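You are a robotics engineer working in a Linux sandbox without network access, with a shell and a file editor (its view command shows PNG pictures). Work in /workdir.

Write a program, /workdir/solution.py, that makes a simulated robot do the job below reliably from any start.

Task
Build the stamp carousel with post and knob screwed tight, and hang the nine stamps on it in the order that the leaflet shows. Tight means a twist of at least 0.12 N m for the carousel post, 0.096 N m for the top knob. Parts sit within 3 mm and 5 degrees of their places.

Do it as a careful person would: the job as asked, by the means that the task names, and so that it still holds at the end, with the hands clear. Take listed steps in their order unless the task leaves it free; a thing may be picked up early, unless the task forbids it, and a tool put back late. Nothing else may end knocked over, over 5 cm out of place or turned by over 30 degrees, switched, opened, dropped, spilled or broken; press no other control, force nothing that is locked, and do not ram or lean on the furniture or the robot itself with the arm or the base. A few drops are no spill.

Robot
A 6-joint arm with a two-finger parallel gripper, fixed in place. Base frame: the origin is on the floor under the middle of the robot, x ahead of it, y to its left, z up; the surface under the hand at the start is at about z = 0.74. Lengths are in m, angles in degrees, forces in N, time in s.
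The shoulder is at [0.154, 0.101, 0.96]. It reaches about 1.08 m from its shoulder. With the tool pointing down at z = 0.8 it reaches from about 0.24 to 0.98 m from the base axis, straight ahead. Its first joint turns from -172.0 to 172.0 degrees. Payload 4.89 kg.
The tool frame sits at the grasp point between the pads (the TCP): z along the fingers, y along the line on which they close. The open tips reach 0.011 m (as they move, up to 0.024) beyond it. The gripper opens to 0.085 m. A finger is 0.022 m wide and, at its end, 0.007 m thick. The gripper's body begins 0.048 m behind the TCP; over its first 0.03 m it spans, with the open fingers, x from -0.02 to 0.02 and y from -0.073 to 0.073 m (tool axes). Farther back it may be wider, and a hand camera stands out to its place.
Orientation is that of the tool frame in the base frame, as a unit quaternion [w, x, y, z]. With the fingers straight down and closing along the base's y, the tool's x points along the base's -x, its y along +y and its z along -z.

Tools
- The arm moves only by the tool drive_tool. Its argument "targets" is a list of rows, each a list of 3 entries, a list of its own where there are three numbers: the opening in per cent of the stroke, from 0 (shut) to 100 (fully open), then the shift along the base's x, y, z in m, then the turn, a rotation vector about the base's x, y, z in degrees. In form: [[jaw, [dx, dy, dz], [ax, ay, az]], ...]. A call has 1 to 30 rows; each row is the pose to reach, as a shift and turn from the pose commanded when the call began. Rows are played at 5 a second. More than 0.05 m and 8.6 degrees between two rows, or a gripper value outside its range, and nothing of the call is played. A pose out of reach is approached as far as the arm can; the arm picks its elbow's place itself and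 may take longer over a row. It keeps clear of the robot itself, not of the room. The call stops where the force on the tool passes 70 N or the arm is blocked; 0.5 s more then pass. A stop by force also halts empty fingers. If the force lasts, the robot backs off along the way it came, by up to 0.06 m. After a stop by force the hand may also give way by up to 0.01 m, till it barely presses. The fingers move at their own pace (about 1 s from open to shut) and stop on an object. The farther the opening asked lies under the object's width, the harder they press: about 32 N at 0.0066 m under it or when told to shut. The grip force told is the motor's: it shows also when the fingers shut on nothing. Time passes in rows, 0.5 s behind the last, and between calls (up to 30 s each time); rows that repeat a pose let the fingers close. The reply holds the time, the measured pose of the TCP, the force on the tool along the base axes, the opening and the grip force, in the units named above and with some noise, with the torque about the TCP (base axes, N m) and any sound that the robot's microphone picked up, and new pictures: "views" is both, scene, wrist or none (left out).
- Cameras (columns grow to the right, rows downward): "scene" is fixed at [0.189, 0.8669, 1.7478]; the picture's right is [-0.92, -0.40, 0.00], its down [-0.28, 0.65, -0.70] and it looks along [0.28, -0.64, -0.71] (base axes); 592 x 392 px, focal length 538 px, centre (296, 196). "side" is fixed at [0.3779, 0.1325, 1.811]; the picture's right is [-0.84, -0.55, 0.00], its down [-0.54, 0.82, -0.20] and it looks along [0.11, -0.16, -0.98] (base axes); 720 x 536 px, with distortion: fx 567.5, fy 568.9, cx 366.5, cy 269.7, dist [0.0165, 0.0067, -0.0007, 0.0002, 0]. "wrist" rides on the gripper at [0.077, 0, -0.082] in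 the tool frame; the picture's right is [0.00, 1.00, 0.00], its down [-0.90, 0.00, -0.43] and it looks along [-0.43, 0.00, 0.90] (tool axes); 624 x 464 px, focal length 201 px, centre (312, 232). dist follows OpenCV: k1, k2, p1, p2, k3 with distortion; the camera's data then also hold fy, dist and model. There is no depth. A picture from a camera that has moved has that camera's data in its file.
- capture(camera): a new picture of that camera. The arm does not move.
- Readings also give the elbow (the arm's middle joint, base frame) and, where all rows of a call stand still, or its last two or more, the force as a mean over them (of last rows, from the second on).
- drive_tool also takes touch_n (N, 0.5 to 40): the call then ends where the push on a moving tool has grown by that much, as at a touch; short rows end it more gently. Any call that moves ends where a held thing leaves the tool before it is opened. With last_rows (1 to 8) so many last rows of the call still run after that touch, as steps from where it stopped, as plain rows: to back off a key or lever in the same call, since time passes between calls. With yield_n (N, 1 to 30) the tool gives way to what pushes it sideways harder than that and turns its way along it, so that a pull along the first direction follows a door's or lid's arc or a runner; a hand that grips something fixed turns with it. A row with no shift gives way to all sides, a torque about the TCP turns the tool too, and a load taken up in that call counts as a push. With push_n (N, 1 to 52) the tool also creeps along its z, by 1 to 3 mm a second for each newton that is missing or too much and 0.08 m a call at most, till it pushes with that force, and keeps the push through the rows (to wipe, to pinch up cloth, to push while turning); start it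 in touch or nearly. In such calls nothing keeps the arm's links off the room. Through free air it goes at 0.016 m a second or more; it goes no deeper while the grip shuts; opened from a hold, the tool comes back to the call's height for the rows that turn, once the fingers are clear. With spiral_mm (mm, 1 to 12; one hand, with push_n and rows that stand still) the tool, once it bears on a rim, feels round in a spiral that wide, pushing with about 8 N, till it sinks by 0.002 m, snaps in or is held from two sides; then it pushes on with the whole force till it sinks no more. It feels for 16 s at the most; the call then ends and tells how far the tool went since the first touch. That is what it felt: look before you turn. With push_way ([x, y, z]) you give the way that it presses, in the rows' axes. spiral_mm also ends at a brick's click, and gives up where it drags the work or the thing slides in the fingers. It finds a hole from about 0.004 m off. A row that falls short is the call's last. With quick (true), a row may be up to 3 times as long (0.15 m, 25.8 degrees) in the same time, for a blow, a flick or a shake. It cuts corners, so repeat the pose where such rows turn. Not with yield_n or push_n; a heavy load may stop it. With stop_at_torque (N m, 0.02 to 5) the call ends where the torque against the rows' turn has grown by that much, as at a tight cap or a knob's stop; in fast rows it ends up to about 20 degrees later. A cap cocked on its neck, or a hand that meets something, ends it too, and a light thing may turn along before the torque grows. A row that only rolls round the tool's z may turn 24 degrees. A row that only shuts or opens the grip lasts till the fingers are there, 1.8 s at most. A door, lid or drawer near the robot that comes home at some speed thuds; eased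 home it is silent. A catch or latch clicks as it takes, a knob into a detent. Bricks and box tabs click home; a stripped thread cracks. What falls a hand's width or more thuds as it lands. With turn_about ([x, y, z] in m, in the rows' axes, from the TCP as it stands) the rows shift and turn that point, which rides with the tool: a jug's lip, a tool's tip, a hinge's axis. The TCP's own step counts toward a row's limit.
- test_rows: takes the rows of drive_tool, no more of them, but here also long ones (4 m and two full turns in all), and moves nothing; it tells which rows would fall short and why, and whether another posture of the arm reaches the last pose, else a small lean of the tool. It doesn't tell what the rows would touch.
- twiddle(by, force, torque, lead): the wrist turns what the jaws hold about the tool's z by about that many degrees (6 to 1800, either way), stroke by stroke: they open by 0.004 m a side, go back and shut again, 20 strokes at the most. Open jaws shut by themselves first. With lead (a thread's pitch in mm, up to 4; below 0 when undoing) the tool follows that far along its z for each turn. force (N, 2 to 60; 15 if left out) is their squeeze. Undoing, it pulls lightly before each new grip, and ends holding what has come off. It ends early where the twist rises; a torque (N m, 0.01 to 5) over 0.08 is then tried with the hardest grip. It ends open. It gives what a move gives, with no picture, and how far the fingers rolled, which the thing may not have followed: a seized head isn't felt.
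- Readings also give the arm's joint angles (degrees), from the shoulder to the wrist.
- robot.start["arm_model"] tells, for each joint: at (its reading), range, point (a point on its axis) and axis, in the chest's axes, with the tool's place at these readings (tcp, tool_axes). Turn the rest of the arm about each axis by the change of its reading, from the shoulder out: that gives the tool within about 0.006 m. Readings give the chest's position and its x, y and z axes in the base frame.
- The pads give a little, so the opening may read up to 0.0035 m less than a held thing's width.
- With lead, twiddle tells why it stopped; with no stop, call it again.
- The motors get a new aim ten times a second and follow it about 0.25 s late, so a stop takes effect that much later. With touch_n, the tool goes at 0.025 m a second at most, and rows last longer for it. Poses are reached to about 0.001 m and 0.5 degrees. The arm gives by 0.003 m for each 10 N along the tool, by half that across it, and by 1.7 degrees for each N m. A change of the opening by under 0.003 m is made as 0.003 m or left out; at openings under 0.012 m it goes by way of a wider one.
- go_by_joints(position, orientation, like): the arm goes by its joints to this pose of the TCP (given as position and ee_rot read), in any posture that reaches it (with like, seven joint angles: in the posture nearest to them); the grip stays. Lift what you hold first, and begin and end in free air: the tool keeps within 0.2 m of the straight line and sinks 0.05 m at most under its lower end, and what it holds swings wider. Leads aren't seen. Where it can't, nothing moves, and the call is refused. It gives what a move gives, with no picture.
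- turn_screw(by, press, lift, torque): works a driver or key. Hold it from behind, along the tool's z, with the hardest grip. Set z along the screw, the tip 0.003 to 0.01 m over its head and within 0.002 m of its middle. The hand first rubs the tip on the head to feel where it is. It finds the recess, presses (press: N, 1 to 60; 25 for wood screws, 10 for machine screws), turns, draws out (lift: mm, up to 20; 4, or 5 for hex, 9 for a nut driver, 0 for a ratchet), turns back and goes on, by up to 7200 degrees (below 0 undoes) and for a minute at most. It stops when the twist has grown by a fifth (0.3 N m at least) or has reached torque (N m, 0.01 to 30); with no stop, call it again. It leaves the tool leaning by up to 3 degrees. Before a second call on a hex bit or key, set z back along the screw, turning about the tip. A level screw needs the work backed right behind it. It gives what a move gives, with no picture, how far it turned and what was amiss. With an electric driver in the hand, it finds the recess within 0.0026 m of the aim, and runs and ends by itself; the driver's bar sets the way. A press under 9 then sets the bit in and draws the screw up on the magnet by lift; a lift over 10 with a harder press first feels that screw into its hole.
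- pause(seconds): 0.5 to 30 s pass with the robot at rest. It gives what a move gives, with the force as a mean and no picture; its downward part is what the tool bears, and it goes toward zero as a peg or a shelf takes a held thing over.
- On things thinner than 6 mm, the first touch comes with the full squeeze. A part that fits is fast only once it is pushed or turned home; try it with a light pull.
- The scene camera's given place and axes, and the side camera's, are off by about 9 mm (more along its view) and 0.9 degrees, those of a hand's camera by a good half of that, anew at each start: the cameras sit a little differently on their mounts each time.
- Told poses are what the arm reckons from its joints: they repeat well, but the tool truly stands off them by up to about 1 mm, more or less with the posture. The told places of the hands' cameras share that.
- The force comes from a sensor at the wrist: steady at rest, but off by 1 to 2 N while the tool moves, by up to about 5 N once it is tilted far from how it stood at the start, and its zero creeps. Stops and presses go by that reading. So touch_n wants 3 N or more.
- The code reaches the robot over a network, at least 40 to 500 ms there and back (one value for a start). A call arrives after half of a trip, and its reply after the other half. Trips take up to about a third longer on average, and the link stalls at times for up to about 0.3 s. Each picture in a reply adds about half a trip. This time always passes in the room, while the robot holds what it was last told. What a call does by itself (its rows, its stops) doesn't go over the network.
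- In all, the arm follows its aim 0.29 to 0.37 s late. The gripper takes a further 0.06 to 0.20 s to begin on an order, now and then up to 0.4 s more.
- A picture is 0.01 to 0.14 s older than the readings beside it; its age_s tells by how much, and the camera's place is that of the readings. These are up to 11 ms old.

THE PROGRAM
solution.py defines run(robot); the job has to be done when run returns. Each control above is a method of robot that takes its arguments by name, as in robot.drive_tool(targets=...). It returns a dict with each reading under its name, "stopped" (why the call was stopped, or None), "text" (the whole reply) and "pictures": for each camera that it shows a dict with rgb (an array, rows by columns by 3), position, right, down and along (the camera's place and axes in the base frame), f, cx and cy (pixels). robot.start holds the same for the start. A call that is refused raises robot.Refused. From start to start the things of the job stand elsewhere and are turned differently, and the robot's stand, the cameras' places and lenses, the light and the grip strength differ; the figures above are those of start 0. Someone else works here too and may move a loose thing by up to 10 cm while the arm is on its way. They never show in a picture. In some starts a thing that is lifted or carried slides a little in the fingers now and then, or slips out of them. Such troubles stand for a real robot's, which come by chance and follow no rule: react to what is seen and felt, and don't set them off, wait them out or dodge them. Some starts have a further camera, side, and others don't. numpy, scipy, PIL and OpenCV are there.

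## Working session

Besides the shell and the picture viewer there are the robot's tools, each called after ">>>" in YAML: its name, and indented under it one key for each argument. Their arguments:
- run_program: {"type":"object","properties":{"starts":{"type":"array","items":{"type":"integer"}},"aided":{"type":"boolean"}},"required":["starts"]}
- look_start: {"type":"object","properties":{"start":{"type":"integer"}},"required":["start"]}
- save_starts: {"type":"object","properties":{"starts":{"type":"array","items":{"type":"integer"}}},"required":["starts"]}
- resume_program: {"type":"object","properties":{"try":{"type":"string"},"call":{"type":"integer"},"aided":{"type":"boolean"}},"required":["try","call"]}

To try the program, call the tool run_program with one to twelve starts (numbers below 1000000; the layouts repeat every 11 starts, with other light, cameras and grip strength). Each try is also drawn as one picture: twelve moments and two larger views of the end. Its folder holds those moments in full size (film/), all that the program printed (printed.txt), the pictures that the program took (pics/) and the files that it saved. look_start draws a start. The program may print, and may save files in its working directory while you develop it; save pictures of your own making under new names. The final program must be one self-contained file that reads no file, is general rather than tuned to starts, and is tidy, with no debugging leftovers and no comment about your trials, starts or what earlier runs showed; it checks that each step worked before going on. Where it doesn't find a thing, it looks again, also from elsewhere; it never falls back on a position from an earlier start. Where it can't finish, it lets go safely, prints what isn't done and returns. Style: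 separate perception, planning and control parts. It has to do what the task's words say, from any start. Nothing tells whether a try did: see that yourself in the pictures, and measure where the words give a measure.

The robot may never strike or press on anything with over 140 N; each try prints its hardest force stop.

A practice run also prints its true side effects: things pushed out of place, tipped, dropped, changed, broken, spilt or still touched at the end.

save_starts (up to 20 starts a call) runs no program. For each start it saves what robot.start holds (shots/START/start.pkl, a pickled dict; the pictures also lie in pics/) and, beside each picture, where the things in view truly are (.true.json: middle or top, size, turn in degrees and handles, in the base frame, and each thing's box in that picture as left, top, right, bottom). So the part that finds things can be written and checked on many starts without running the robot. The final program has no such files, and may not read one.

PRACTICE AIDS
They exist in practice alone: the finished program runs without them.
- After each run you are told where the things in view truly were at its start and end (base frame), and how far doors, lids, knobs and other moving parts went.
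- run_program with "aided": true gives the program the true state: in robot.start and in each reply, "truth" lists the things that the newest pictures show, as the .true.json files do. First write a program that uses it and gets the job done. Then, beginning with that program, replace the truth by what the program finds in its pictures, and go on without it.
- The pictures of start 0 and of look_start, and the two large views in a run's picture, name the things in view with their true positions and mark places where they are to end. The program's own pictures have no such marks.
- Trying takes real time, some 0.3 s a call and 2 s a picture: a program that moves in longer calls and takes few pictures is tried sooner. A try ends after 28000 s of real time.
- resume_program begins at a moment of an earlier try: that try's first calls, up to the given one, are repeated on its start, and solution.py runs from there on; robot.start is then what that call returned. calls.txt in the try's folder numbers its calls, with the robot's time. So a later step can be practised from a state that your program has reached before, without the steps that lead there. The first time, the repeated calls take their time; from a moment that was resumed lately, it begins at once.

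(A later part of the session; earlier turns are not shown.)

```bash
cd /workdir; cat src/f_job.py
```

```text
# ======================================================================================
# The job
# ======================================================================================

# From the leaflet: the stamps of each disc in the order of hanging, each with the number of its
# keyhole, counted anticlockwise from the one that faces the reader.
LOWER_STAMPS = {"blue": 4, "green": 3, "yellow": 2, "orange": 1, "red": 0}
UPPER_STAMPS = {"white": 3, "teal": 2, "purple": 1, "pink": 0}
FIRST_KEYHOLE = 180.0

# Heights over the board in the finished carousel.
STUD_TOP = 30 * MM
POST_SEAT = 22 * MM
POST_TOP = POST_SEAT + POST.height
LARGE_DISC_SEAT = POST_SEAT + 60 * MM
SPACER_SEAT = LARGE_DISC_SEAT + LARGE_DISC.height
SMALL_DISC_SEAT = SPACER_SEAT + SPACER.height
KNOB_SEAT = SMALL_DISC_SEAT + SMALL_DISC.height + 0.5 * MM
STAMP_HANG = 46.5 * MM

POST_LEAD, POST_THREAD = 1.25, 5 * MM
KNOB_LEAD, KNOB_THREAD = 1.0, 6.5 * MM
SNUG, TIGHT = 0.15, 0.23
CLEAR_RADIUS = 0.115
LOOK_HEIGHT = 0.25
TRIES = 6
KEEP = "keep"


def is_small(shift):
    return shift is not None and length(shift[:2]) < 2.5 * MM and abs(shift[2]) < 3.5 * MM


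class Job:
    """The steps of the leaflet, each checked and tried again where it fails."""

    def __init__(self, robot):
        self.sight = Sight(np.eye(4))
        self.arm = Arm(robot, self.sight)
        self.reach = Reach(robot.start)
        self.foot = Part("foot", FOOT, "black", loose=False)
        self.post = Part("post", POST, "mirror")
        self.large_disc = Part("large disc", LARGE_DISC, "white")
        self.small_disc = Part("small disc", SMALL_DISC, "white")
        self.spacer = Part("spacer", SPACER, "black")
        self.knob = Part("knob", KNOB, "black")
        self.stamps = {colour: Part(f"{colour} stamp", STAMP, colour) for colour in [*LOWER_STAMPS, *UPPER_STAMPS]}
        self.parts = [self.foot, self.large_disc, self.small_disc, *self.stamps.values(), self.spacer, self.knob, self.post]
        self.keyholes = {self.large_disc: LOWER_STAMPS, self.small_disc: UPPER_STAMPS}
        self.scene = self.planner = None
        self.steps = [(self.post, self.mount_post), (self.large_disc, self.mount_large_disc)]
        self.steps += [(self.stamps[colour], self.hang) for colour in LOWER_STAMPS]
        self.steps += [(self.spacer, self.mount_spacer), (self.small_disc, self.mount_small_disc), (self.knob, self.mount_knob)]
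        self.steps += [(self.stamps[colour], self.hang) for colour in UPPER_STAMPS]
        self.done, self.tries = set(), dict.fromkeys(self.parts, 0)

    @property
    def axis(self):
        """Where the carousel's axis meets the board."""
        return self.foot.pose[:3, 3]

    # ---- Getting to know the place ----

    def find_the_board(self):
        """Goes over the board until it sees all of it. Returns the view and the board."""
        high = TABLE_HEIGHT + 0.32
        view = View(self.arm.reply, self.sight)
        elsewhere = [(0.55, 0.0), (0.5, 0.35), (0.5, -0.35), (0.75, 0.0)]
        for _ in range(8):
            board = find_board(view)
            if board is None and not elsewhere:
                break
            spot = elsewhere.pop(0) if board is None else board[1].mean(0) - (0.03, 0)
            hand = self.arm.hand
            if board is not None and length(hand[:3] - (*spot, high)) < 0.04:
                return view, board
            self.arm.move([shifted(hand, max(high - hand[2], 0) * UP), np.array([*spot, high, 0, 0])], 0.045)
            view = self.arm.look()
        raise Trouble("the work board was not found")

    def look_from(self, stations):
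        """Views from hand poses given about the carousel's foot, as far as they can be reached."""
        views = []
        for station in stations:
            hand = self.reach.within(shifted(np.array(station, float), self.axis))
            if self.reach.links(hand[None]) is not None:
                self.travel(hand, lowest=min(station[2], LOOK_HEIGHT))
                views.append(self.arm.look())
        return views

    def look_across(self, place):
        """A view of a place from above, with the camera on another side than now."""
        for yaw in sorted(self.arm.hand[3] + np.array([-90, 90]), key=abs):
            views = self.look_from([(*(place - self.axis)[:2], LOOK_HEIGHT + 0.01, yaw, 0)])
            if views:
                return views
        return []

    def survey(self):
        """Calibrates the camera on board and foot, then finds all parts."""
        overview, (colour, corners) = self.find_the_board()
        self.sight.palette = Palette(colour)
        bench = Bench(corners, TABLE_HEIGHT + BOARD_THICKNESS)
        places = bench.places(6 * MM, bench.centre, 0.35)
        self.foot.pose, rating = search([(overview, overview.cover())], self.foot, [], places)
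        if rating < Scene.FOUND:
            raise Trouble("the carousel's foot was not found")
        self.planner = Planner(self.reach, bench, self.parts)
        around = self.look_from([(0, -0.26, 0.27, 0, 0), (0.04, -0.03, 0.26, 0, 28),
                                 (0, 0.26, 0.27, 0, 0), (-0.03, 0, 0.26, 0, -25)])
        turning = self.look_from([(0, 0, 0.23, yaw, 0) for yaw in (120, 30, -60, -150)])
        views, edges = [overview, *around, *turning], bench.edges()
        height, support = calibrate(self.sight, views, [self.foot, *edges], bench.height, [6 * MM] * 3 + [0.7] * 3)
        if support < 0.4:
            raise Trouble("the camera could not be calibrated")
        # Turning about the tool's own axis is free of the arm's errors, so it has the last word.
        calibrate(self.sight, turning, [self.foot, *edges], height, [2 * MM, 2 * MM, 1e-6, 0.3, 0.3, 1e-3])
        bench = Bench(corners_of(edges), height)
        bench.survey(views)
        self.scene, self.planner = Scene(bench, self.parts), Planner(self.reach, bench, self.parts)
        self.scene.review(views)
        if self.scene.lost():
            self.look_round(views)
        if self.post.pose is not None and lean_of(self.post.pose) < 30:
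            self.parts.append(Part("peg", PEG, "wood", self.post.pose.copy(), loose=False))

    def look_round(self, views=()):
        """Looks over the whole table, and again from other sides while a part is missing."""
        for stations in ([(0, -0.25, 0.28, 0, 0), (0, 0.25, 0.28, 0, 0)],
                         [(0.02, 0.12, 0.27, 90, 0), (0.02, -0.12, 0.27, -90, 0)],
                         [(0.05, -0.3, 0.25, -150, 0), (-0.14, 0, 0.25, 0, 15), (0.05, 0.3, 0.25, 130, 0)]):
            views = [*views, *self.look_from(stations)]
            self.scene.review(views)
            if not self.scene.lost():
                return

    def look_over(self):
        """Looks at the carousel from four sides: where it stands, how it is turned and what hangs on it."""
        yaws = np.array([135, 45, -45, -135]) * (1 if self.arm.hand[3] > 0 else -1)
        views = self.look_from([(*-0.07 * heading(yaw)[:2], LOOK_HEIGHT + 0.01, yaw, 0) for yaw in yaws])
        self.scene.follow_carousel(views)
        self.follow_discs(views)
        for stamp in self.stamps.values():
            if not stamp.loose:
                shift = self.misplacement(views, stamp)
                if not is_small(shift):
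                    self.reopen(stamp, shift)
        return views

    def follow_discs(self, views):
        for disc in self.keyholes:
            if not disc.loose:
                self.scene.follow_turn(views, disc, self.hung_on(disc))

    def hung_on(self, disc):
        return [self.stamps[colour] for colour in self.keyholes[disc] if not self.stamps[colour].loose]

    def misplacement(self, views, part):
        """How far a mounted part is seen from its place, up the post or along its slot; None if it is not seen."""
        way = unit((part.middle - self.axis) * [1, 1, 0]) + 0.3 * UP if part.shape is STAMP else UP
        shift, rating = self.scene.measure(views, part, np.outer([0, 4, 8, 12], way) * MM)
        return shift if rating > 0.8 else None

    def reopen(self, part, shift):
        """Notes that a part has to be mounted again, and where it is if that is known."""
        part.pose, part.loose = None if shift is None else frame(shift) @ part.pose, True
        self.done.discard(part)

    # ---- Taking and setting down ----

    def travel(self, goal, opening=None, lowest=0.0):
        load = self.arm.load
        widest = load.width if load else max(opening or 0, self.arm.opening)
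        waypoints = self.planner.route(self.arm.hand, goal, widest, load, lowest)
        if opening is not None:
            self.arm.opening = opening
        self.arm.move(waypoints, 0.03 if load else 0.045)

    def approach(self, part, choose):
        """Brings the hand before a part and looks, until the part is where the grasp expects it.

        choose() gives the grasp for the part's pose as it is then known, and what is to follow.
        """
        views, sure = [], False
        for _ in range(8):
            if part.pose is None:
                self.look_round()
            if part.pose is None:
                raise Trouble("it was not found")
            grasp, sequel = choose()
            hover = drawn_back(grasp.hand, self.axis[2])
            if sure and np.all(np.abs(hover - self.arm.hand) < [0.015, 0.015, 0.015, 16, 6]):
                self.arm.opening = grasp.opening
                self.arm.trim(hover)
                return grasp, sequel
            self.travel(hover, grasp.opening)
            view, believed, missing = self.arm.look(), part.pose, self.scene.lost()
            self.scene.review([view], part.middle, skip=part)
            views = views + [view] if self.scene.shows([view], part) else [view]
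            sure = self.scene.follow(part, views)
            if not sure:
                part.pose = believed if part.pose is None else part.pose
                views = [view, *self.look_across(part.middle)]
                self.scene.follow(part, views)
            if any(other not in missing for other in self.scene.lost()):
                self.look_round()
                sure = False
        raise Trouble("it could not be made out for sure")

    def take(self, grasp):
        arm, load = self.arm, grasp.load
        hover = arm.hand
        if arm.feel(grasp.hand, 5.0, 5 * MM):
            if length(arm.hand[:3] - grasp.hand[:3]) > 3 * MM:
                arm.move([hover], 0.02)
                raise Trouble("the fingers met something on the way")
            arm.move([shifted(arm.hand, 2.5 * MM * UP)])
        grip, width = invert(arm.tool) @ load.part.pose, arm.set_opening(0)
        if not (width > 6 * MM if load.rough else -4.5 * MM < width - load.width < 3 * MM):
            arm.set_opening(grasp.opening)
            arm.move([hover], 0.02)
            raise Trouble("the fingers did not close on it")
        arm.load = replace(load, grip=grip, width=width) if load.rough else replace(load, grip=centred(grip, grasp.height))
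        load.part.pose = None

    def check_grip(self):
        """Looks how the load lies in the fingers now. Returns the view."""
        load, view = self.arm.load, self.arm.look()
        grip, support = fit_grip(view, load.part, load.grip)
        if support < (0.62 if load.part.shape is KNOB else 0.4):
            load.rough = True
            raise Trouble("it does not lie in the fingers as it should")
        load.grip = grip
        return view

    def let_go(self):
        """Opens the fingers, draws back and looks at what it left."""
        arm = self.arm
        arm.set_opening((arm.load.width if arm.load else arm.reply["width"] - 8 * MM) + RELEASE)
        arm.move([drawn_back(arm.hand, self.axis[2])], 0.02)
        return arm.look()

    def set_down(self, lean):
        """Sets the load down in the open at that lean, or with None as it is held."""
        arm, load = self.arm, self.arm.load
        plan = self.planner.set_down(load, arm.hand, lean)
        if plan is None:
            raise Trouble("there is no room to set it down")
        spot, placed = plan
        self.travel(shifted(placed, HOVER * UP))
        if lean is not None:
            self.check_grip()
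            placed = resting(load, spot, placed[3], pitch_for(load.grip, lean))
            arm.move([shifted(placed, 0.015 * UP)], 0.02)
        arm.feel(shifted(placed, -10 * MM * UP), 3.5, 2.5 * MM)
        load.part.pose = hand_frame(placed) @ load.grip
        self.scene.follow(load.part, [self.let_go()])

    def restage(self, part):
        """Moves a part into the open, and stands it up or brings it nearer to that."""
        grasp, lean = self.approach(part, lambda: self.planner.restaging(part, self.arm.hand))
        self.take(grasp)
        self.set_down(lean)

    def fetch(self, part, pitch=0, then_yaw=0):
        """Takes a part as mounting needs it, standing it up or moving it first where it must."""
        def choose():
            if lean_of(part.pose) < 30:
                for grasp in self.planner.grasps(part, [pitch], [self.arm.hand[3]] * 2 + [then_yaw])[:1]:
                    return grasp, KEEP
            return self.planner.restaging(part, self.arm.hand)

        for _ in range(6):
            grasp, lean = self.approach(part, choose)
            self.take(grasp)
            if lean == KEEP:
                return
            self.set_down(lean)
        raise Trouble("it could not be stood up")

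    def clear_away(self, in_the_way):
        """Moves the loose parts that are in the way into the open."""
        for _ in range(len(self.parts)):
            blockers = [part for part in self.parts if part.loose and part.pose is not None and in_the_way(part)]
            if not blockers:
                return
            self.restage(min(blockers, key=lambda part: length(part.middle - self.arm.hand[:3])))

    # ---- Mounting ----

    def fixed_parts(self):
        return [part for part in self.parts if not part.loose]

    def slip_on(self, entry, seat):
        """Lowers the load over the stud or rod, whose top is at `entry`, until it rests at `seat`."""
        arm, load, shape = self.arm, self.arm.load, self.arm.load.part.shape

        def hands(height, yaws):
            return holding(load.grip, self.axis + height * UP, yaws)

        def lined_up(near_yaw):
            if not isinstance(shape, Disc):
                return near_yaw
            spin = bearing((hand_frame(hands(0, [near_yaw])[0]) @ load.grip)[:3, 0])
            return near_yaw + wrap(FIRST_KEYHOLE - spin, shape.slot_pitch)

        for _ in range(3):
            yaws = np.unique([round(lined_up(yaw), 1) for yaw in YAWS])
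            ways = list(zip(hands(entry + 0.018, yaws), hands(seat, yaws)))
            gaps = [self.planner.delivery_gap(way, load, self.fixed_parts()) for way in ways]
            above, _ = best_of(ways, gaps, (np.abs(yaws - arm.hand[3]) + np.abs(yaws)) / 120)
            self.travel(above)
            view = self.check_grip()
            if shape is not POST or not self.scene.follow_carousel([view], least=2 * MM):
                break
        yaw = lined_up(above[3])
        start, seated = hands(entry + 0.010, [yaw])[0], hands(seat, [yaw])[0]
        if self.planner.gap([start, seated], load.width, load, self.fixed_parts()) < 0:
            raise Trouble("it has shifted too far in the fingers")
        arm.trim(start)
        for width in (2 * MM, 3 * MM, 4 * MM, None):
            seated = hands(seat, [yaw])[0]
            if not arm.feel(shifted(arm.hand, (seated[2] - 6 * MM - arm.hand[2]) * UP)):
                raise Trouble("it finds no seat")
            if arm.hand[2] > seated[2] + 1.8 * MM:
                self.check_grip()
            if arm.load_pose[2, 3] < self.axis[2] + seat + 1.8 * MM:
                return
            if width:
                arm.wriggle_down(width)
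        raise Trouble("it does not go down")

    def leave_at(self, part, pose):
        """Lets a mounted part go and checks that it sits at that pose."""
        part.pose, part.loose = pose, False
        views = [self.let_go()]
        self.follow_discs(views)
        if is_small(self.misplacement(views, part)):
            return
        views = self.look_over()
        if not part.loose:
            shift = self.misplacement(views, part)
            if is_small(shift):
                return
            self.reopen(part, shift)
        raise Trouble("it is not seen in its place")

    def seat(self, height):
        return frame(self.axis + height * UP, FIRST_KEYHOLE)

    def screw_on(self, part, entry, seat, thread, lead, torque):
        """Sets a part on its thread and turns it until that gets hard, with the hand true over the axis."""
        arm, (height, bite, width) = self.arm, part.shape.grips[0]

        def over_axis(yaw):
            return np.array([*(self.axis + (seat + height - bite + finger_tip(width)) * UP), yaw, 0])

        if part.loose:
            self.fetch(part)
            self.slip_on(entry, seat + thread)
            arm.wrench(self.axis, 45, torque)
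            part.pose, part.loose = self.seat(seat), False
            arm.set_opening(width + 12 * MM)
        else:
            self.travel(drawn_back(over_axis(0), self.axis[2]), width + 12 * MM)
        for _ in range(8):
            arm.trim(over_axis(0))
            stop = arm.twiddle(540, lead, torque)
            if stop:
                break
        self.let_go()
        if "nothing" in stop:
            self.reopen(part, None)
        if "twist" not in stop and "too hard" not in stop:
            raise Trouble(f"its thread does not draw tight: {stop}")

    def check_screwed_down(self, part):
        shift = self.misplacement(self.look_over(), part)
        if shift is not None and shift[2] > 3 * MM:
            raise Trouble("it is not screwed right down")

    def mount_post(self, post):
        self.clear_away(lambda part: part is not post and room(part, self.axis[None] + ring(0.03, 0.04)) < 0.02)
        self.screw_on(post, STUD_TOP, POST_SEAT, POST_THREAD, POST_LEAD, SNUG)
        self.tighten_post()
        self.check_screwed_down(post)

    def tighten_post(self):
        """The thin rod slips in the fingers, so the last turn is made on the thick sleeve."""
        arm, point, swing = self.arm, self.axis + (POST_SEAT + 0.051) * UP, 30.0

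        def on_sleeve(yaw):
            hand = np.array([*point, yaw, 38.0])
            return shifted(hand, -12 * MM * hand_frame(hand)[:3, 2])

        ways = [[drawn_back(on_sleeve(yaw), self.axis[2]), on_sleeve(yaw), on_sleeve(yaw - swing),
                 drawn_back(on_sleeve(yaw - swing), self.axis[2])] for yaw in YAWS]
        gaps = [self.planner.gap(way, 0.04, near=[self.post]) for way in ways]
        hover, start, _, _ = best_of(ways, gaps, np.abs(YAWS - swing / 2) / 60)
        self.travel(hover, 0.04)
        arm.trim(hover)
        tight = False
        for _ in range(3):
            if tight or arm.feel(start, 5.0, 5 * MM):
                break
            tight = arm.set_opening(0) > 18 * MM and arm.wrench(point, swing, TIGHT)
            arm.set_opening(0.04)
        arm.move([drawn_back(arm.hand, self.axis[2])], 0.02)
        if not tight:
            raise Trouble("it is not tight")

    def mount_large_disc(self, disc):
        def under_the_disc(part):
            radii = length((apply(part.pose, part.shape.skin) - self.axis)[:, :2])
            return not isinstance(part.shape, Disc) and radii.min() < CLEAR_RADIUS

        self.clear_away(under_the_disc)
        self.fetch(disc, pitch=-32, then_yaw=-90)
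        self.slip_on(POST_TOP, LARGE_DISC_SEAT)
        self.leave_at(disc, self.seat(LARGE_DISC_SEAT))

    def mount_spacer(self, spacer):
        self.fetch(spacer)
        self.slip_on(POST_TOP, SPACER_SEAT)
        self.leave_at(spacer, self.seat(SPACER_SEAT))

    def mount_small_disc(self, disc):
        self.fetch(disc)
        self.slip_on(POST_TOP, SMALL_DISC_SEAT)
        self.leave_at(disc, self.seat(SMALL_DISC_SEAT))

    def mount_knob(self, knob):
        self.screw_on(knob, POST_TOP, KNOB_SEAT, KNOB_THREAD, KNOB_LEAD, TIGHT)
        self.check_screwed_down(knob)

    def disc_of(self, stamp):
        return self.large_disc if stamp.colour in LOWER_STAMPS else self.small_disc

    def keyhole(self, stamp):
        """Where a stamp's bottom is when it hangs, the way out of its keyhole, and its disc's turn."""
        disc = self.disc_of(stamp)
        first = bearing(disc.pose[:3, 0])
        outwards = heading(first + self.keyholes[disc][stamp.colour] * disc.shape.slot_pitch)
        seat = disc.pose[:3, 3] + disc.shape.slot_radius * outwards + (Disc.PLATE - STAMP_HANG) * UP
        return seat, outwards, wrap(first - FIRST_KEYHOLE)

    def hang(self, stamp):
        """Slides a stamp's neck in through its slot and lowers its head into the keyhole."""
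        arm = self.arm
        seat, outwards, turn = self.keyhole(stamp)
        raised = seat + 11.5 * MM * UP - 0.5 * MM * outwards
        outside = raised + 0.039 * outwards
        lane = np.linspace(outside, raised, 5)
        facing = bearing(outwards) - 180
        self.clear_away(lambda part: part is not stamp and room(part, lane, STAMP.radius) < 8 * MM)
        roofed = self.disc_of(stamp) is self.large_disc and not self.small_disc.loose
        self.fetch(stamp, pitch=30 if roofed else 0, then_yaw=wrap(facing))
        load = arm.load
        yaws = facing + np.add.outer([-360, -180, 0, 180, 360], [-20, -10, 0, 10, 20]).ravel()
        ways = list(zip(*(holding(load.grip, spot, yaws) for spot in (outside, raised, seat))))
        gaps = [self.planner.delivery_gap(way, load, self.fixed_parts()) for way in ways]
        costs = np.abs(wrap(yaws - facing, 180)) / 15 + np.abs(yaws - arm.hand[3]) / 180
        yaw = best_of(yaws, gaps, costs)
        self.travel(holding(load.grip, outside, [yaw])[0])
        self.check_grip()
        before, inside, seated = (holding(load.grip, spot, [yaw])[0] for spot in (outside, raised, seat))
        if self.planner.gap([before, inside, seated], load.width, load, self.fixed_parts()) < 2 * MM:
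            raise Trouble("it has shifted too far in the fingers")
        arm.trim(before)
        if arm.feel(inside, 4.0, 3 * MM) and length(arm.hand[:3] - inside[:3]) > 2 * MM:
            arm.move([before], 0.01)
            raise Trouble("it does not go into its slot")
        arm.feel(shifted(seated, -2 * MM * UP), 3.0, 2 * MM)
        if abs(turn) > 2.0:
            seat = self.turn_back(stamp, seat, turn)
        self.leave_at(stamp, frame(seat))

    def turn_back(self, stamp, seat, turn):
        """Draws a disc that has turned back, by the stamp just hung in it. Returns the stamp's new place."""
        disc = self.disc_of(stamp)
        start = self.arm.hand
        for angle in np.linspace(0, -turn, 2 + int(abs(turn) / 8))[1:]:
            if self.arm.feel(shifted(start, apply(about(self.axis, angle), seat[None])[0] - seat), 4.0, 2 * MM):
                break
        reached = seat + self.arm.hand[:3] - start[:3]
        motion = about(self.axis, bearing(reached - self.axis) - bearing(seat - self.axis))
        for part in [disc, *self.hung_on(disc)]:
            part.pose = motion @ part.pose
        return apply(motion, seat[None])[0]

    # ---- The whole ----

    def free_the_hand(self):
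        """Sets down what the hand holds, upright if it can, and opens the fingers."""
        for lean in (0, None, None):
            if self.arm.load and (lean is None or not self.arm.load.rough):
                try:
                    self.set_down(lean)
                except Trouble as trouble:
                    print(f"While setting down: {trouble}.")
        if self.arm.load or self.arm.reply["width"] < 0.03:
            self.arm.set_opening(max(self.arm.reply["width"] + RELEASE, 0.04))

    def recover(self):
        """Frees the hand and takes stock after a step has failed."""
        self.scene.upset = True
        self.free_the_hand()
        try:
            self.look_round(self.look_over())
        except Trouble as trouble:
            print(f"While looking round: {trouble}.")

    def next_step(self):
        """The first step that is still to be done; only a stamp that cannot be hung is passed over."""
        for part, step in self.steps:
            if part not in self.done and self.tries[part] < TRIES:
                return part, step
            if part not in self.done and part.shape is not STAMP:
                break
        return None

    def build(self):
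        while self.next_step():
            part, step = self.next_step()
            self.tries[part] += 1
            try:
                step(part)
                self.done.add(part)
            except Trouble as trouble:
                print(f"{part.name}: {trouble}.")
                self.recover()
            if not self.next_step():
                self.look_over()

    def withdraw(self):
        if self.scene:
            self.free_the_hand()
            self.travel(np.array([*(self.axis + (-0.15, 0, 0.3)), 0, 0]), lowest=LOOK_HEIGHT)


def run(robot):
    job = Job(robot)
    for stage in ((job.survey, job.build), (job.withdraw,)):
        try:
            for action in stage:
                action()
        except Trouble as trouble:
            print(f"Stopped: {trouble}.")
    left = [part.name for part, _ in job.steps if part not in job.done]
    print(f"Not done: {', '.join(left)}." if left else "The carousel is built and all nine stamps hang on it.")
```

```bash
cd /workdir; cat src/c_find.py
```

```text
def probes(shape, poses, eye):
    """For each pose, points that lie on the part's colour and points that lie just beside it."""
    origins, axes = poses[:, None, :3, 3], poses[:, None, :3, 2]
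    if isinstance(shape, Disc):
        on = np.vstack([ring(share * shape.radius, 3 * MM, count) for share, count in ((0.5, 6), (0.93, 19))])
        return apply(poses, on), apply(poses, ring(shape.radius + 6 * MM, 0, 19))
    ray = unit(origins + axes * shape.height / 2 - eye)
    sideways = unit(np.cross(axes, ray) + 1e-6)
    lengthways = np.cross(ray, sideways)
    low, high = np.minimum(shape.painted, shape.height)
    heights = np.linspace(low, high, 19)[1::2, None]
    spine, radii = origins + heights * axes, shape.radius_at(heights)
    if shape is FOOT:
        turns = ring(1.0, 0.0, 16)
        return origins + (shape.radius - 5 * MM) * turns + 10 * MM * UP, origins + (shape.radius + 7 * MM) * turns
    on = [spine + side * radii * sideways for side in (-0.65, 0, 0.65)]
    beside = [spine + side * (shape.radius + 4 * MM) * sideways for side in (-1, 1)]
    facing = np.abs((axes * ray).sum(-1, keepdims=True))
    for height, way in ((0, -1), (shape.height, 1)):
        end = origins + height * axes + way * (facing * shape.radius + 4 * MM) * lengthways
        beside += [end + side * shape.radius * sideways for side in (-0.7, -0.25, 0.25, 0.7)]
        if low <= height <= high:
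            on.append(origins + height * axes + way * (0.7 * facing * shape.radius_at(height) - 2 * MM) * lengthways)
    return np.concatenate(on, 1), np.concatenate(beside, 1)


def colour_at(looks, colour, points_of):
    """How much of that colour the unhidden points show, and how many points are unhidden."""
    hits = seen = 0.0
    for view, cover in looks:
        points = points_of(view)
        pixels = view.project(points)
        weights = (sample(cover, pixels) < points[..., 2] - 5 * MM) * np.minimum(0.3 / length(points - view.eye), 1) ** 2
        hits = hits + (weights * sample(view.share(colour), pixels)).mean(-1)
        seen = seen + weights.mean(-1)
    return hits / (seen + 0.02), seen


def streak(looks, shape, poses):
    """Near 1 where the pictures show a streak of the part's width, whatever its colour."""
    heights = np.linspace(0, shape.height, 33)[1::2, None]
    spine = poses[:, None, :3, 3] + heights * poses[:, None, :3, 2]
    hits = seen = 0.0
    for view, cover in looks:
        aside = (shape.radius_at(heights) + 3.5 * MM) * unit(np.cross(poses[:, None, :3, 2], spine - view.eye))
        pixels = view.project(np.stack([spine - aside, spine, spine + aside]))
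        left, middle, right = sample(view.image, pixels)
        contrast = np.minimum(length(middle - left), length(middle - right)) - 0.5 * length(left - right)
        weights = (sample(cover, pixels) < spine[..., 2]).all(0)
        hits = hits + (weights * np.clip(contrast / 20, 0, 1)).mean(-1)
        seen = seen + weights.mean(-1)
    return hits / (seen + 0.15)


def likeness(looks, part, poses):
    """Near 1 where the pictures show the part's colour within its outline and not beside it."""
    if part.colour == "mirror":
        return streak(looks, part.shape, poses)
    points = {view: probes(part.shape, poses, view.eye) for view, _ in looks}
    on, seen = colour_at(looks, part.colour, lambda view: points[view][0])
    beside, _ = colour_at(looks, part.colour, lambda view: points[view][1])
    return (on - beside) * np.minimum(seen / 0.2, 1)


def looks_at(views, place, others):
    """The views that have a place well within the picture, with what covers it in each."""
    return [(view, view.cover(others)) for view in views
            if np.all(np.abs(view.project(place) - view.centre) < view.centre - 4)]


def best_spin(looks, disc, pose):
    """The disc's pose, spun so that its keyholes lie on edges."""
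    spins = np.arange(0, disc.slot_pitch, 1.5)
    poses, scores = pose @ frame(np.zeros(3), spins), np.zeros(len(spins))
    in_holes = length(disc.edges[0][:, :2]) < disc.radius - 2 * MM
    for view, cover in looks:
        for i, spun in enumerate(poses):
            points, outward = (v[in_holes] for v in disc.outline(apply(invert(spun), view.eye[None])[0]))
            pixels, normals = edge_pixels(view, spun, points, outward)
            steps = np.minimum(view.steps(pixels, normals, 1.0)[1].max(1), 40)
            scores[i] += (steps - 10) @ (sample(cover, pixels) < spun[2, 3] + 7 * MM)
    return poses[np.argmax(scores)]


def settle(looks, shape, pose, free):
    """Fits a part to the pictures' edges, freely or at its height and lean. Returns its pose and the edges' support."""
    pivot = pose[:3, 3] + pose[:3, 2] * shape.height / 2
    axes = frame(pivot, bearing(pose[:3, 2]))

    def posed(x):
        return axes @ rigid(x[:3], x[3:]) @ invert(axes) @ pose

    lift, roll, tip = (8 * MM, 8, 8) if free else (1.5 * MM, 0, 2) if is_lying(pose) else (0, 0, 0)
    fitted, support = fit_edges(lambda x: [(*look, shape, posed(x)) for look in looks],
                                np.zeros(6), [10 * MM, 10 * MM, lift, roll, tip, 15], (4, 3, 2, 1.5))
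    return posed(fitted), support


def rate(looks, part, pose, free=False):
    """Fits a part from that pose on. Returns the fitted pose and a rating up to 2."""
    near = sorted(looks, key=lambda look: length(look[0].eye - pose[:3, 3]))[:5]
    if free:
        pose, _ = settle(near, part.shape, pose, free)
    if isinstance(part.shape, Disc):
        pose = best_spin(near, part.shape, pose)
    pose, support = settle(near, part.shape, pose, free)
    return pose, likeness(looks, part, pose[None])[0] + support - 0.001 * lean_of(pose) - 0.1 * free


def best_rated(fits):
    return max(fits, key=lambda fit: fit[1], default=(None, 0.0))


def key_height(shape):
    """The height on a shape's axis where its colour shows best."""
    return shape.grips[-1, 0] if shape in (STAMP, POST) else shape.height / 2


def likely_keys(looks, part, others, keys, count):
    """Of the points, those that by their colour are likeliest to be the part's key point."""
    shape = part.shape
    core = ring(0.7 * shape.radius if shape.radius > 30 * MM else 3 * MM, 0, 5)
    keys = keys[colour_at(looks, part.colour, lambda view: keys[:, None] + core[:2])[0] > 0.15]
    core, halo = keys[:, None] + core, keys[:, None] + ring(shape.radius + 9 * MM, 0, 7)
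    inner, seen = colour_at(looks, part.colour, lambda view: core)
    promise = (inner - 0.7 * colour_at(looks, part.colour, lambda view: halo)[0]) * np.minimum(seen / 0.2, 1)
    for other in others:
        promise[other.shape.distance(apply(invert(other.pose), keys)) < 3 * MM] = 0
    order = np.argsort(-promise)[:count]
    return keys[order[promise[order] > 0.1]]


def poses_through(keys, shape, lean):
    """The poses at that lean, in all directions, that have their key point at one of the keys."""
    step = 360 if lean % 180 == 0 else 30 if lean <= 30 else 4 if shape is POST else 10
    return (frame(keys[:, None], np.arange(0, 360, step), lean) @ frame(-key_height(shape) * UP)).reshape(-1, 4, 4)


def best_fit(looks, part, poses, free=False):
    """Fits the part from the likeliest of the poses on. Returns the best pose and its rating."""
    if not len(poses):
        return None, 0.0
    count = 14 if part.shape is KNOB and (free or is_lying(poses[0])) else 3 + 2 * free
    leaders = front_runners(apply(poses, part.shape.ends), likeness(looks, part, poses), 6 * MM, count)
    return best_rated(rate(looks, part, poses[index], free) for index in leaders)


def search(looks, part, others, places):
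    """Looks for a part at rest on any of the places. Returns its pose and a rating up to 2."""
    shape, fits = part.shape, []
    for lean in shape.rests:
        lift = shape.rest_height(lean) + key_height(shape) * np.cos(np.radians(lean))
        keys = likely_keys(looks, part, others, places + lift * UP, 300 if lean % 180 else 3000)
        fits.append(best_fit(looks, part, poses_through(keys, shape, lean)) if len(keys) else (None, 0.0))
    return best_rated(fits)


def search_perched(looks, part, others, places):
    """Looks for a part that lies or leans on other things anywhere over the places."""
    shape = part.shape
    heights = np.arange(8, 41 if isinstance(shape, Disc) else 81, 5) * MM
    keys = likely_keys(looks, part, others, (places[:, None] + np.outer(heights, UP)).reshape(-1, 3), 150)
    if not len(keys):
        return None, 0.0
    leans = (0, 75, 83, 90, 97) if shape is POST else (0, 12, 24, 60, 75, 90, 105, 120, 180)
    poses = []
    for leaning in (poses_through(keys, shape, lean) for lean in leans if lean <= max(shape.rests) + 30):
        lowest = leaning[:, 2, 3] - shape.rest_height(lean_of(leaning[0]))
        poses.append(leaning[lowest > places[:, 2].min() - 4 * MM])
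    return best_fit(looks, part, np.concatenate(poses), free=True)


def front_runners(ends, scores, apart, count):
    """The indices of the few best poses whose ends lie apart from each other's."""
    scores = np.where(scores > scores.max() - 0.25, scores, -np.inf)
    for _ in range(count):
        best = np.argmax(scores)
        if scores[best] > 0.1:
            yield best
        scores[length(ends - ends[best]).max(1) < apart] = -np.inf


def fit_grip(view, part, expected):
    """How the part lies in the tool frame, by the picture. Returns that and the edges' support."""
    shape, look = part.shape, (view, view.cover())
    pads = np.array([0, 0, 14 * MM])
    lever = length(apply(expected, shape.skin) - pads).max()

    def gripped(x):
        return frame(pads + x[..., :3], 0, x[..., 3]) @ frame(-pads) @ expected @ frame(np.zeros(3), x[..., 4])

    def merit(slides):
        poses = view.tool @ gripped(slides)
        colour = 0.0 if part.colour == "mirror" else likeness([look], part, poses)
        return edge_match(*look, shape, poses) + 0.5 * colour - length(slides * [15, 0, 15, 0.01, 0.005])

    def refined(start, reaches):
        return fit_edges(lambda x: [(*look, shape, view.tool @ gripped(x))], start, [2 * MM, 0.5 * MM, 2 * MM, 2, 3], reaches)

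    aside = refined(np.zeros(5), (4, 3, 2))[0][1]
    shifts = np.array(list(itertools.product(np.arange(-8, 9), [aside / MM], np.arange(-6, 11), [0], [0]))) * MM
    slides = shifts + np.outer(np.arange(-24, 24, min(np.degrees(1.3 * MM / lever), 2.0)), [0, 0, 0, 1, 0])[:, None]
    ends = apply(gripped(slides), shape.ends).reshape(-1, 2, 3)
    leaders = list(front_runners(ends, np.ravel([merit(group) for group in slides]), 2 * MM, 5))
    fits = [refined(start, (2, 1.5, 1.5)) for start in [np.zeros(5), *slides.reshape(-1, 5)[leaders]]]
    fitted, support = max(fits, key=lambda fit: merit(fit[0][None])[0])
    return gripped(fitted), support


def calibrate(sight, views, parts, height, free):
    """Fits the camera's seat on its mount, the board's height and the parts' places together.

    free: how far the seat may change, as three shifts and three turns about the tool's axes.
    Returns the board's height.
    """
    mount, to_camera = sight.mount, views[0].told[:3, :3].T @ views[0].tool[:3, :3]
    looks = [looks_at(views, part.middle, [p for p in parts if p is not part]) for part in parts]
    poses = [part.pose for part in parts]

    def arrange(x):
        sight.mount = mount @ rigid(to_camera @ x[:3], to_camera @ x[3:6])
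        for part, pose, (dx, dy, spin) in zip(parts, poses, x[7:].reshape(-1, 3)):
            part.pose = frame([dx, dy, x[6]]) @ pose @ frame(np.zeros(3), spin)
        return [(*look, part.shape, part.pose) for part, seen in zip(parts, looks) for look in seen]

    spread = [*free, free[2]] + [8 * MM, 8 * MM, 2] * len(parts)
    fitted, support = fit_edges(arrange, np.zeros(len(spread)), spread, (12, 9, 6, 4, 2.5, 1.5, 1.5))
    arrange(fitted)
    return height + fitted[6], support


def corners_of(edges):
    """Where each of the board's edges meets the next."""
    normals = np.array([edge.pose[:2, 0] for edge in edges])
    offsets = np.array([edge.pose[:2, 0] @ edge.pose[:2, 3] for edge in edges])
    return np.array([np.linalg.solve(normals[[k - 1, k]], offsets[[k - 1, k]]) for k in range(4)])


def grid(low, high, step):
    xs, ys = (np.arange(low[i], high[i], step) for i in range(2))
    return np.stack(np.meshgrid(xs, ys, [0.0], indexing="ij"), -1)[:, :, 0]


def largest_patch(mask):
    patches, count = ndimage.label(mask)
    return patches == 1 + np.argmax(np.bincount(patches.ravel(), minlength=2)[1:]) if count else mask


def find_board(view):
    """The green board's colour and the corners of what the view shows of it, or None."""
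    points = grid((0.1, -1.0), (1.3, 1.0), 4 * MM) + (TABLE_HEIGHT + BOARD_THICKNESS) * UP
    pixels = view.project(points)
    colours = sample(view.image, pixels)
    red, green, blue = np.moveaxis(colours, -1, 0)
    mask = (green > 1.22 * red) & (green > 1.04 * blue) & (green > 30) & (sample(view.cover(), pixels) == 0)
    mask = largest_patch(ndimage.binary_opening(mask, iterations=2))
    if mask.sum() < 600:
        return None
    corners = cv2.boxPoints(cv2.minAreaRect(points[mask][:, :2].astype(np.float32)))
    return np.median(colours[mask], 0), corners.astype(float)


class Bench:
    """The board, the bare table round it, and how high the things beyond may stand."""

    CELL = 5 * MM

    def __init__(self, corners, height):
        self.height = height
        self.centre = np.append(corners.mean(0), height)
        sides = sorted(np.diff(corners[:3], axis=0), key=length)
        self.half = length(np.array(sides)) / 2
        self.board = frame(self.centre * [1, 1, 0], wrap(bearing(sides[0]), 180))
        self.cells = grid(self.centre - (0.45, 0.85, 0), self.centre + (0.6, 0.85, 0), self.CELL)
        self.bare = self.inset(self.cells) > -0.10
        self.relief = self.surface(self.cells)

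    def edges(self):
        turns = [(90 * k, self.half[k % 2], self.half[1 - k % 2]) for k in range(4)]
        return [Part("board", Edge(along), "board", self.board @ frame(out * heading(turn) + self.height * UP, turn))
                for turn, out, along in turns]

    def inset(self, points):
        """How far within the board's edge the points lie."""
        return (self.half - np.abs(apply(invert(self.board), points)[..., :2])).min(-1)

    def surface(self, points):
        return self.height - BOARD_THICKNESS * (self.inset(points) < 0)

    def _look_up(self, values, points):
        return sample(values, ((points - self.cells[0, 0]) / self.CELL)[..., 1::-1])

    def clearance(self, points):
        """Height of the points over the table and what stands beyond its bare part."""
        return points[..., 2] - self._look_up(self.relief, points)

    def places(self, step, near=None, within=np.inf):
        """Points of the board and the bare table where a part could rest."""
        points = grid(self.cells[0, 0], self.cells[-1, -1], step).reshape(-1, 3)
        points = points[self._look_up(self.bare, points)]
        if near is not None:
            points = points[length((points - near)[:, :2]) < within]
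        return points + np.outer(self.surface(points), UP)

    def survey(self, views):
        """Marks the bare table. The leaflet leans back behind it; other things count as walls."""
        points = self.cells + self.surface(self.cells)[..., None] * UP
        ground, paper = np.zeros((2,) + points.shape[:2], bool)
        for view in views:
            pixels = view.project(points)
            shown = (sample(view.cover(), pixels) == 0) & (length(points - view.eye) < 0.6)
            lit = sample(view.image[..., 1], pixels) > 0.8 * view.sight.palette.board_colour[1]
            ground |= shown & lit & (sample(view.share("wood"), pixels) > 0.7)
            paper |= shown & (sample(view.share("white"), pixels) > 0.7)
        ground = ndimage.binary_opening(ground | (self.inset(points) > -0.01), iterations=2)
        self.bare = ndimage.binary_fill_holes(ndimage.binary_closing(largest_patch(ground), np.ones((15, 15))))
        ahead, across = np.moveaxis(apply(invert(self.board), self.cells)[..., :2], -1, 0)
        beside_board = np.abs(across) < self.half[1]
        beyond = ndimage.distance_transform_edt(~self.bare) * self.CELL
        rise = np.where(self.bare | (ahead < -self.half[0]), 0, np.minimum(0.11 + 0.5 * beyond, 0.2))
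        rise = ndimage.maximum_filter(rise, 9)
        depth = leaflet_depth(paper & ~self.bare & beside_board & (ahead > self.half[0]), ahead, across)
        rise = np.where(np.isnan(depth), rise, np.clip(1.8 * (depth + 0.01), 0, 0.28))
        self.relief = self.surface(self.cells) + rise


def leaflet_depth(paper, ahead, across):
    """How far each cell lies behind the leaflet's lower edge; NaN away from the leaflet."""
    paper = largest_patch(ndimage.binary_closing(paper, iterations=2))
    columns = np.flatnonzero(paper.sum(0) > 6)
    if len(columns) < 20:
        return np.full(paper.shape, np.nan)
    front = paper[:, columns].argmax(0), columns
    starts = ahead[front] - np.linspace(-0.4, 0.4, 81)[:, None] * across[front]
    inliers = np.abs(starts - np.percentile(starts, 25, axis=1, keepdims=True)) < 6 * MM
    on_edge = inliers[np.argmax(inliers.sum(1))]
    sideways = across[front][on_edge]
    depth = ahead - np.polyval(np.polyfit(sideways, ahead[front][on_edge], 1), across)
    return np.where((across > sideways.min() - 0.04) & (across < sideways.max() + 0.04) & (depth > -0.03), depth, np.nan)


class Scene:
    """Where all parts are believed to be. A pose of None marks a part that has to be found."""

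    FOUND, SURE = 1.05, 1.55

    def __init__(self, bench, parts):
        self.bench, self.parts = bench, parts
        self.upset = False

    def others(self, part):
        return [other for other in self.parts if other.pose is not None and other is not part]

    def lost(self):
        return [part for part in self.parts if part.pose is None]

    def carousel(self):
        return [part for part in self.parts if not part.loose and part.shape is not PEG]

    def _search(self, part, views, others, near, within):
        """The best pose and its rating. After a mishap, parts may also lie on one another."""
        looks = [(view, view.cover(others)) for view in views]
        best = search(looks, part, others, self.bench.places(4 * MM if near is None else 3 * MM, near, within))
        if self.upset and len(views) > 1 and part.loose:
            if best[0] is not None:
                best = best_rated([best, rate(looks, part, best[0], free=True)])
            if best[1] < self.SURE:
                places = [self.bench.places(5 * MM, near, within)]
                for disc in (other for other in self.carousel() if isinstance(other.shape, Disc)):
                    plate = self.bench.places(5 * MM, disc.middle, disc.shape.radius + 0.01)
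                    places.append(plate * [1, 1, 0] + (disc.pose[2, 3] + Disc.PLATE) * UP)
                best = best_rated([best, search_perched(looks, part, others, np.vstack(places))])
        return best

    def find(self, part, views, near=None, within=np.inf):
        """The part's pose by these views, away from its believed place, or None."""
        pose, rating = self._search(part, views, self.others(None), near, within)
        return pose if rating > self.FOUND else None

    def follow(self, part, views):
        """Finds a part anew round its believed place. Returns whether it is still there."""
        believed, others = part.pose, self.others(part)
        kept, kept_rating = rate([(view, view.cover(others)) for view in views], part, believed)
        found = self._search(part, views, others, part.middle, 0.17)
        part.pose, rating = best_rated([(kept, kept_rating + 0.05), found])
        if rating < self.FOUND:
            part.pose = None
            return False
        ends = apply(part.pose, part.shape.ends), apply(believed, part.shape.ends)
        ways = (1, -1) if part.shape is SPACER else (1,)
        return min(length(ends[0][::way] - ends[1]).max() for way in ways) < 5 * MM

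    def shows(self, views, part):
        """Whether the part is at its believed place; None if the views do not tell."""
        near = [view for view in views if length(view.eye - part.middle) < 0.42]
        looks = looks_at(near, part.middle, self.others(part))
        if not looks:
            return None
        _, seen = colour_at(looks, part.colour, lambda view: probes(part.shape, part.pose[None], view.eye)[0])
        if seen[0] < 0.5:
            return None
        if likeness(looks, part, part.pose[None])[0] > (0.1 if part.shape is POST else 0.3):
            return True
        pose, support = settle(looks, part.shape, part.pose, False)
        return bool(support > 0.65 and length(pose[:3, 3] - part.pose[:3, 3]) < 3 * MM)

    def review(self, views, near=None, skip=None):
        """Follows up loose parts that have been moved, or that have turned up near a place."""
        loose = [part for part in self.parts if part.loose and part is not skip]
        there = {part: part.pose is not None and self.shows(views, part) for part in loose}
        for part in loose:
            if there[part] is False:
                part.pose = None
        for part in loose:
            if part.pose is None:
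                part.pose = self.find(part, views)
            elif there[part] is None and near is not None and length(part.middle - near) < 0.22:
                pose = self.find(part, views, near, 0.09)
                part.pose = part.pose if pose is None else pose

    def measure(self, views, part, starts=((0, 0, 0),)):
        """How far a mounted part is seen from its believed place, and a rating up to 2.

        The fit begins from each of `starts`, and the first is preferred.
        """
        looks = looks_at(views, part.middle, self.others(part))
        play, fits = 1.5 * MM if part.shape is STAMP else 0.3 * MM, []
        for start in starts if looks else ():
            shift, support = fit_edges(lambda x: [(*look, part.shape, frame(x) @ part.pose) for look in looks],
                                       start, [play, play, 2 * MM], (3, 2, 1.5, 1.5))
            colour = likeness(looks, part, (frame(shift) @ part.pose)[None])[0]
            fits.append((shift, support + colour - 0.1 * bool(fits)))
        return best_rated(fits) if fits else (np.zeros(3), 0.0)

    def follow_carousel(self, views, least=0.0):
        """Follows the foot, and all that is on it, where it has slid by over `least`. Returns whether it has."""
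        carousel = self.carousel()
        foot, strangers = carousel[0], [part for part in self.others(None) if part not in carousel]
        wide = [part for part in carousel if part.shape.radius > 30 * MM]

        def fit(start):
            moved = {part: replace(part, pose=frame(start) @ part.pose) for part in carousel}
            looks = [(view, view.cover(strangers + [moved[other] for other in carousel if other is not part]), part)
                     for view in views for part in wide]
            return fit_edges(lambda x: [(view, cover, part.shape, frame(x) @ part.pose) for view, cover, part in looks],
                             start, [3 * MM, 3 * MM, 0], (6, 4, 3, 2, 1.5))

        shift, support = fit(np.zeros(3))
        if support < 0.5:
            anchor = wide[1] if len(wide) > 1 else foot
            places = self.bench.places(4 * MM, foot.middle, 0.15) * [1, 1, 0] + anchor.pose[2, 3] * UP
            pose, _ = search([(view, view.cover(strangers)) for view in views], anchor, strangers, places)
            if pose is not None:
                shift, support = fit((pose - anchor.pose)[:3, 3] * [1, 1, 0])
        slid = support >= 0.5 and length(shift) > least
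        for part in carousel if slid else ():
            part.pose = frame(shift) @ part.pose
        return slid

    def follow_turn(self, views, disc, stamps):
        """Follows a mounted disc's turning, by its keyholes and the stamps that hang in them."""
        centre, group = disc.pose[:3, 3].copy(), [disc, *stamps]
        looks = [looks_at(views, part.middle, self.others(part)) for part in group]
        if not looks[0]:
            return
        spins = np.arange(-90, 90.1, 1.0)
        scores = sum((likeness(seen, stamp, about(centre, spins) @ stamp.pose)
                      for stamp, seen in zip(stamps, looks[1:]) if seen), -0.001 * np.abs(spins))
        starts = [0.0]
        if scores.max() > 0.5:
            starts.insert(0, spins[np.argmax(scores)])
        else:
            spun = best_spin(looks[0], disc.shape, disc.pose)
            starts.append(wrap(bearing(spun[:3, 0]) - bearing(disc.pose[:3, 0]), disc.shape.slot_pitch))

        def arrange(x):
            motion = frame(x[1:]) @ about(centre, x[0])
            return [(*look, part.shape, motion @ part.pose) for part, seen in zip(group, looks) for look in seen]

        spread = [3, 0.3 * MM, 0.3 * MM, MM]
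        (spin, *_), support = best_rated(fit_edges(arrange, [start, 0, 0, 0], spread, (4, 3, 2, 1.5)) for start in starts)
        if support > 0.3:
            for part in group:
                part.pose = about(centre, spin) @ part.pose
```

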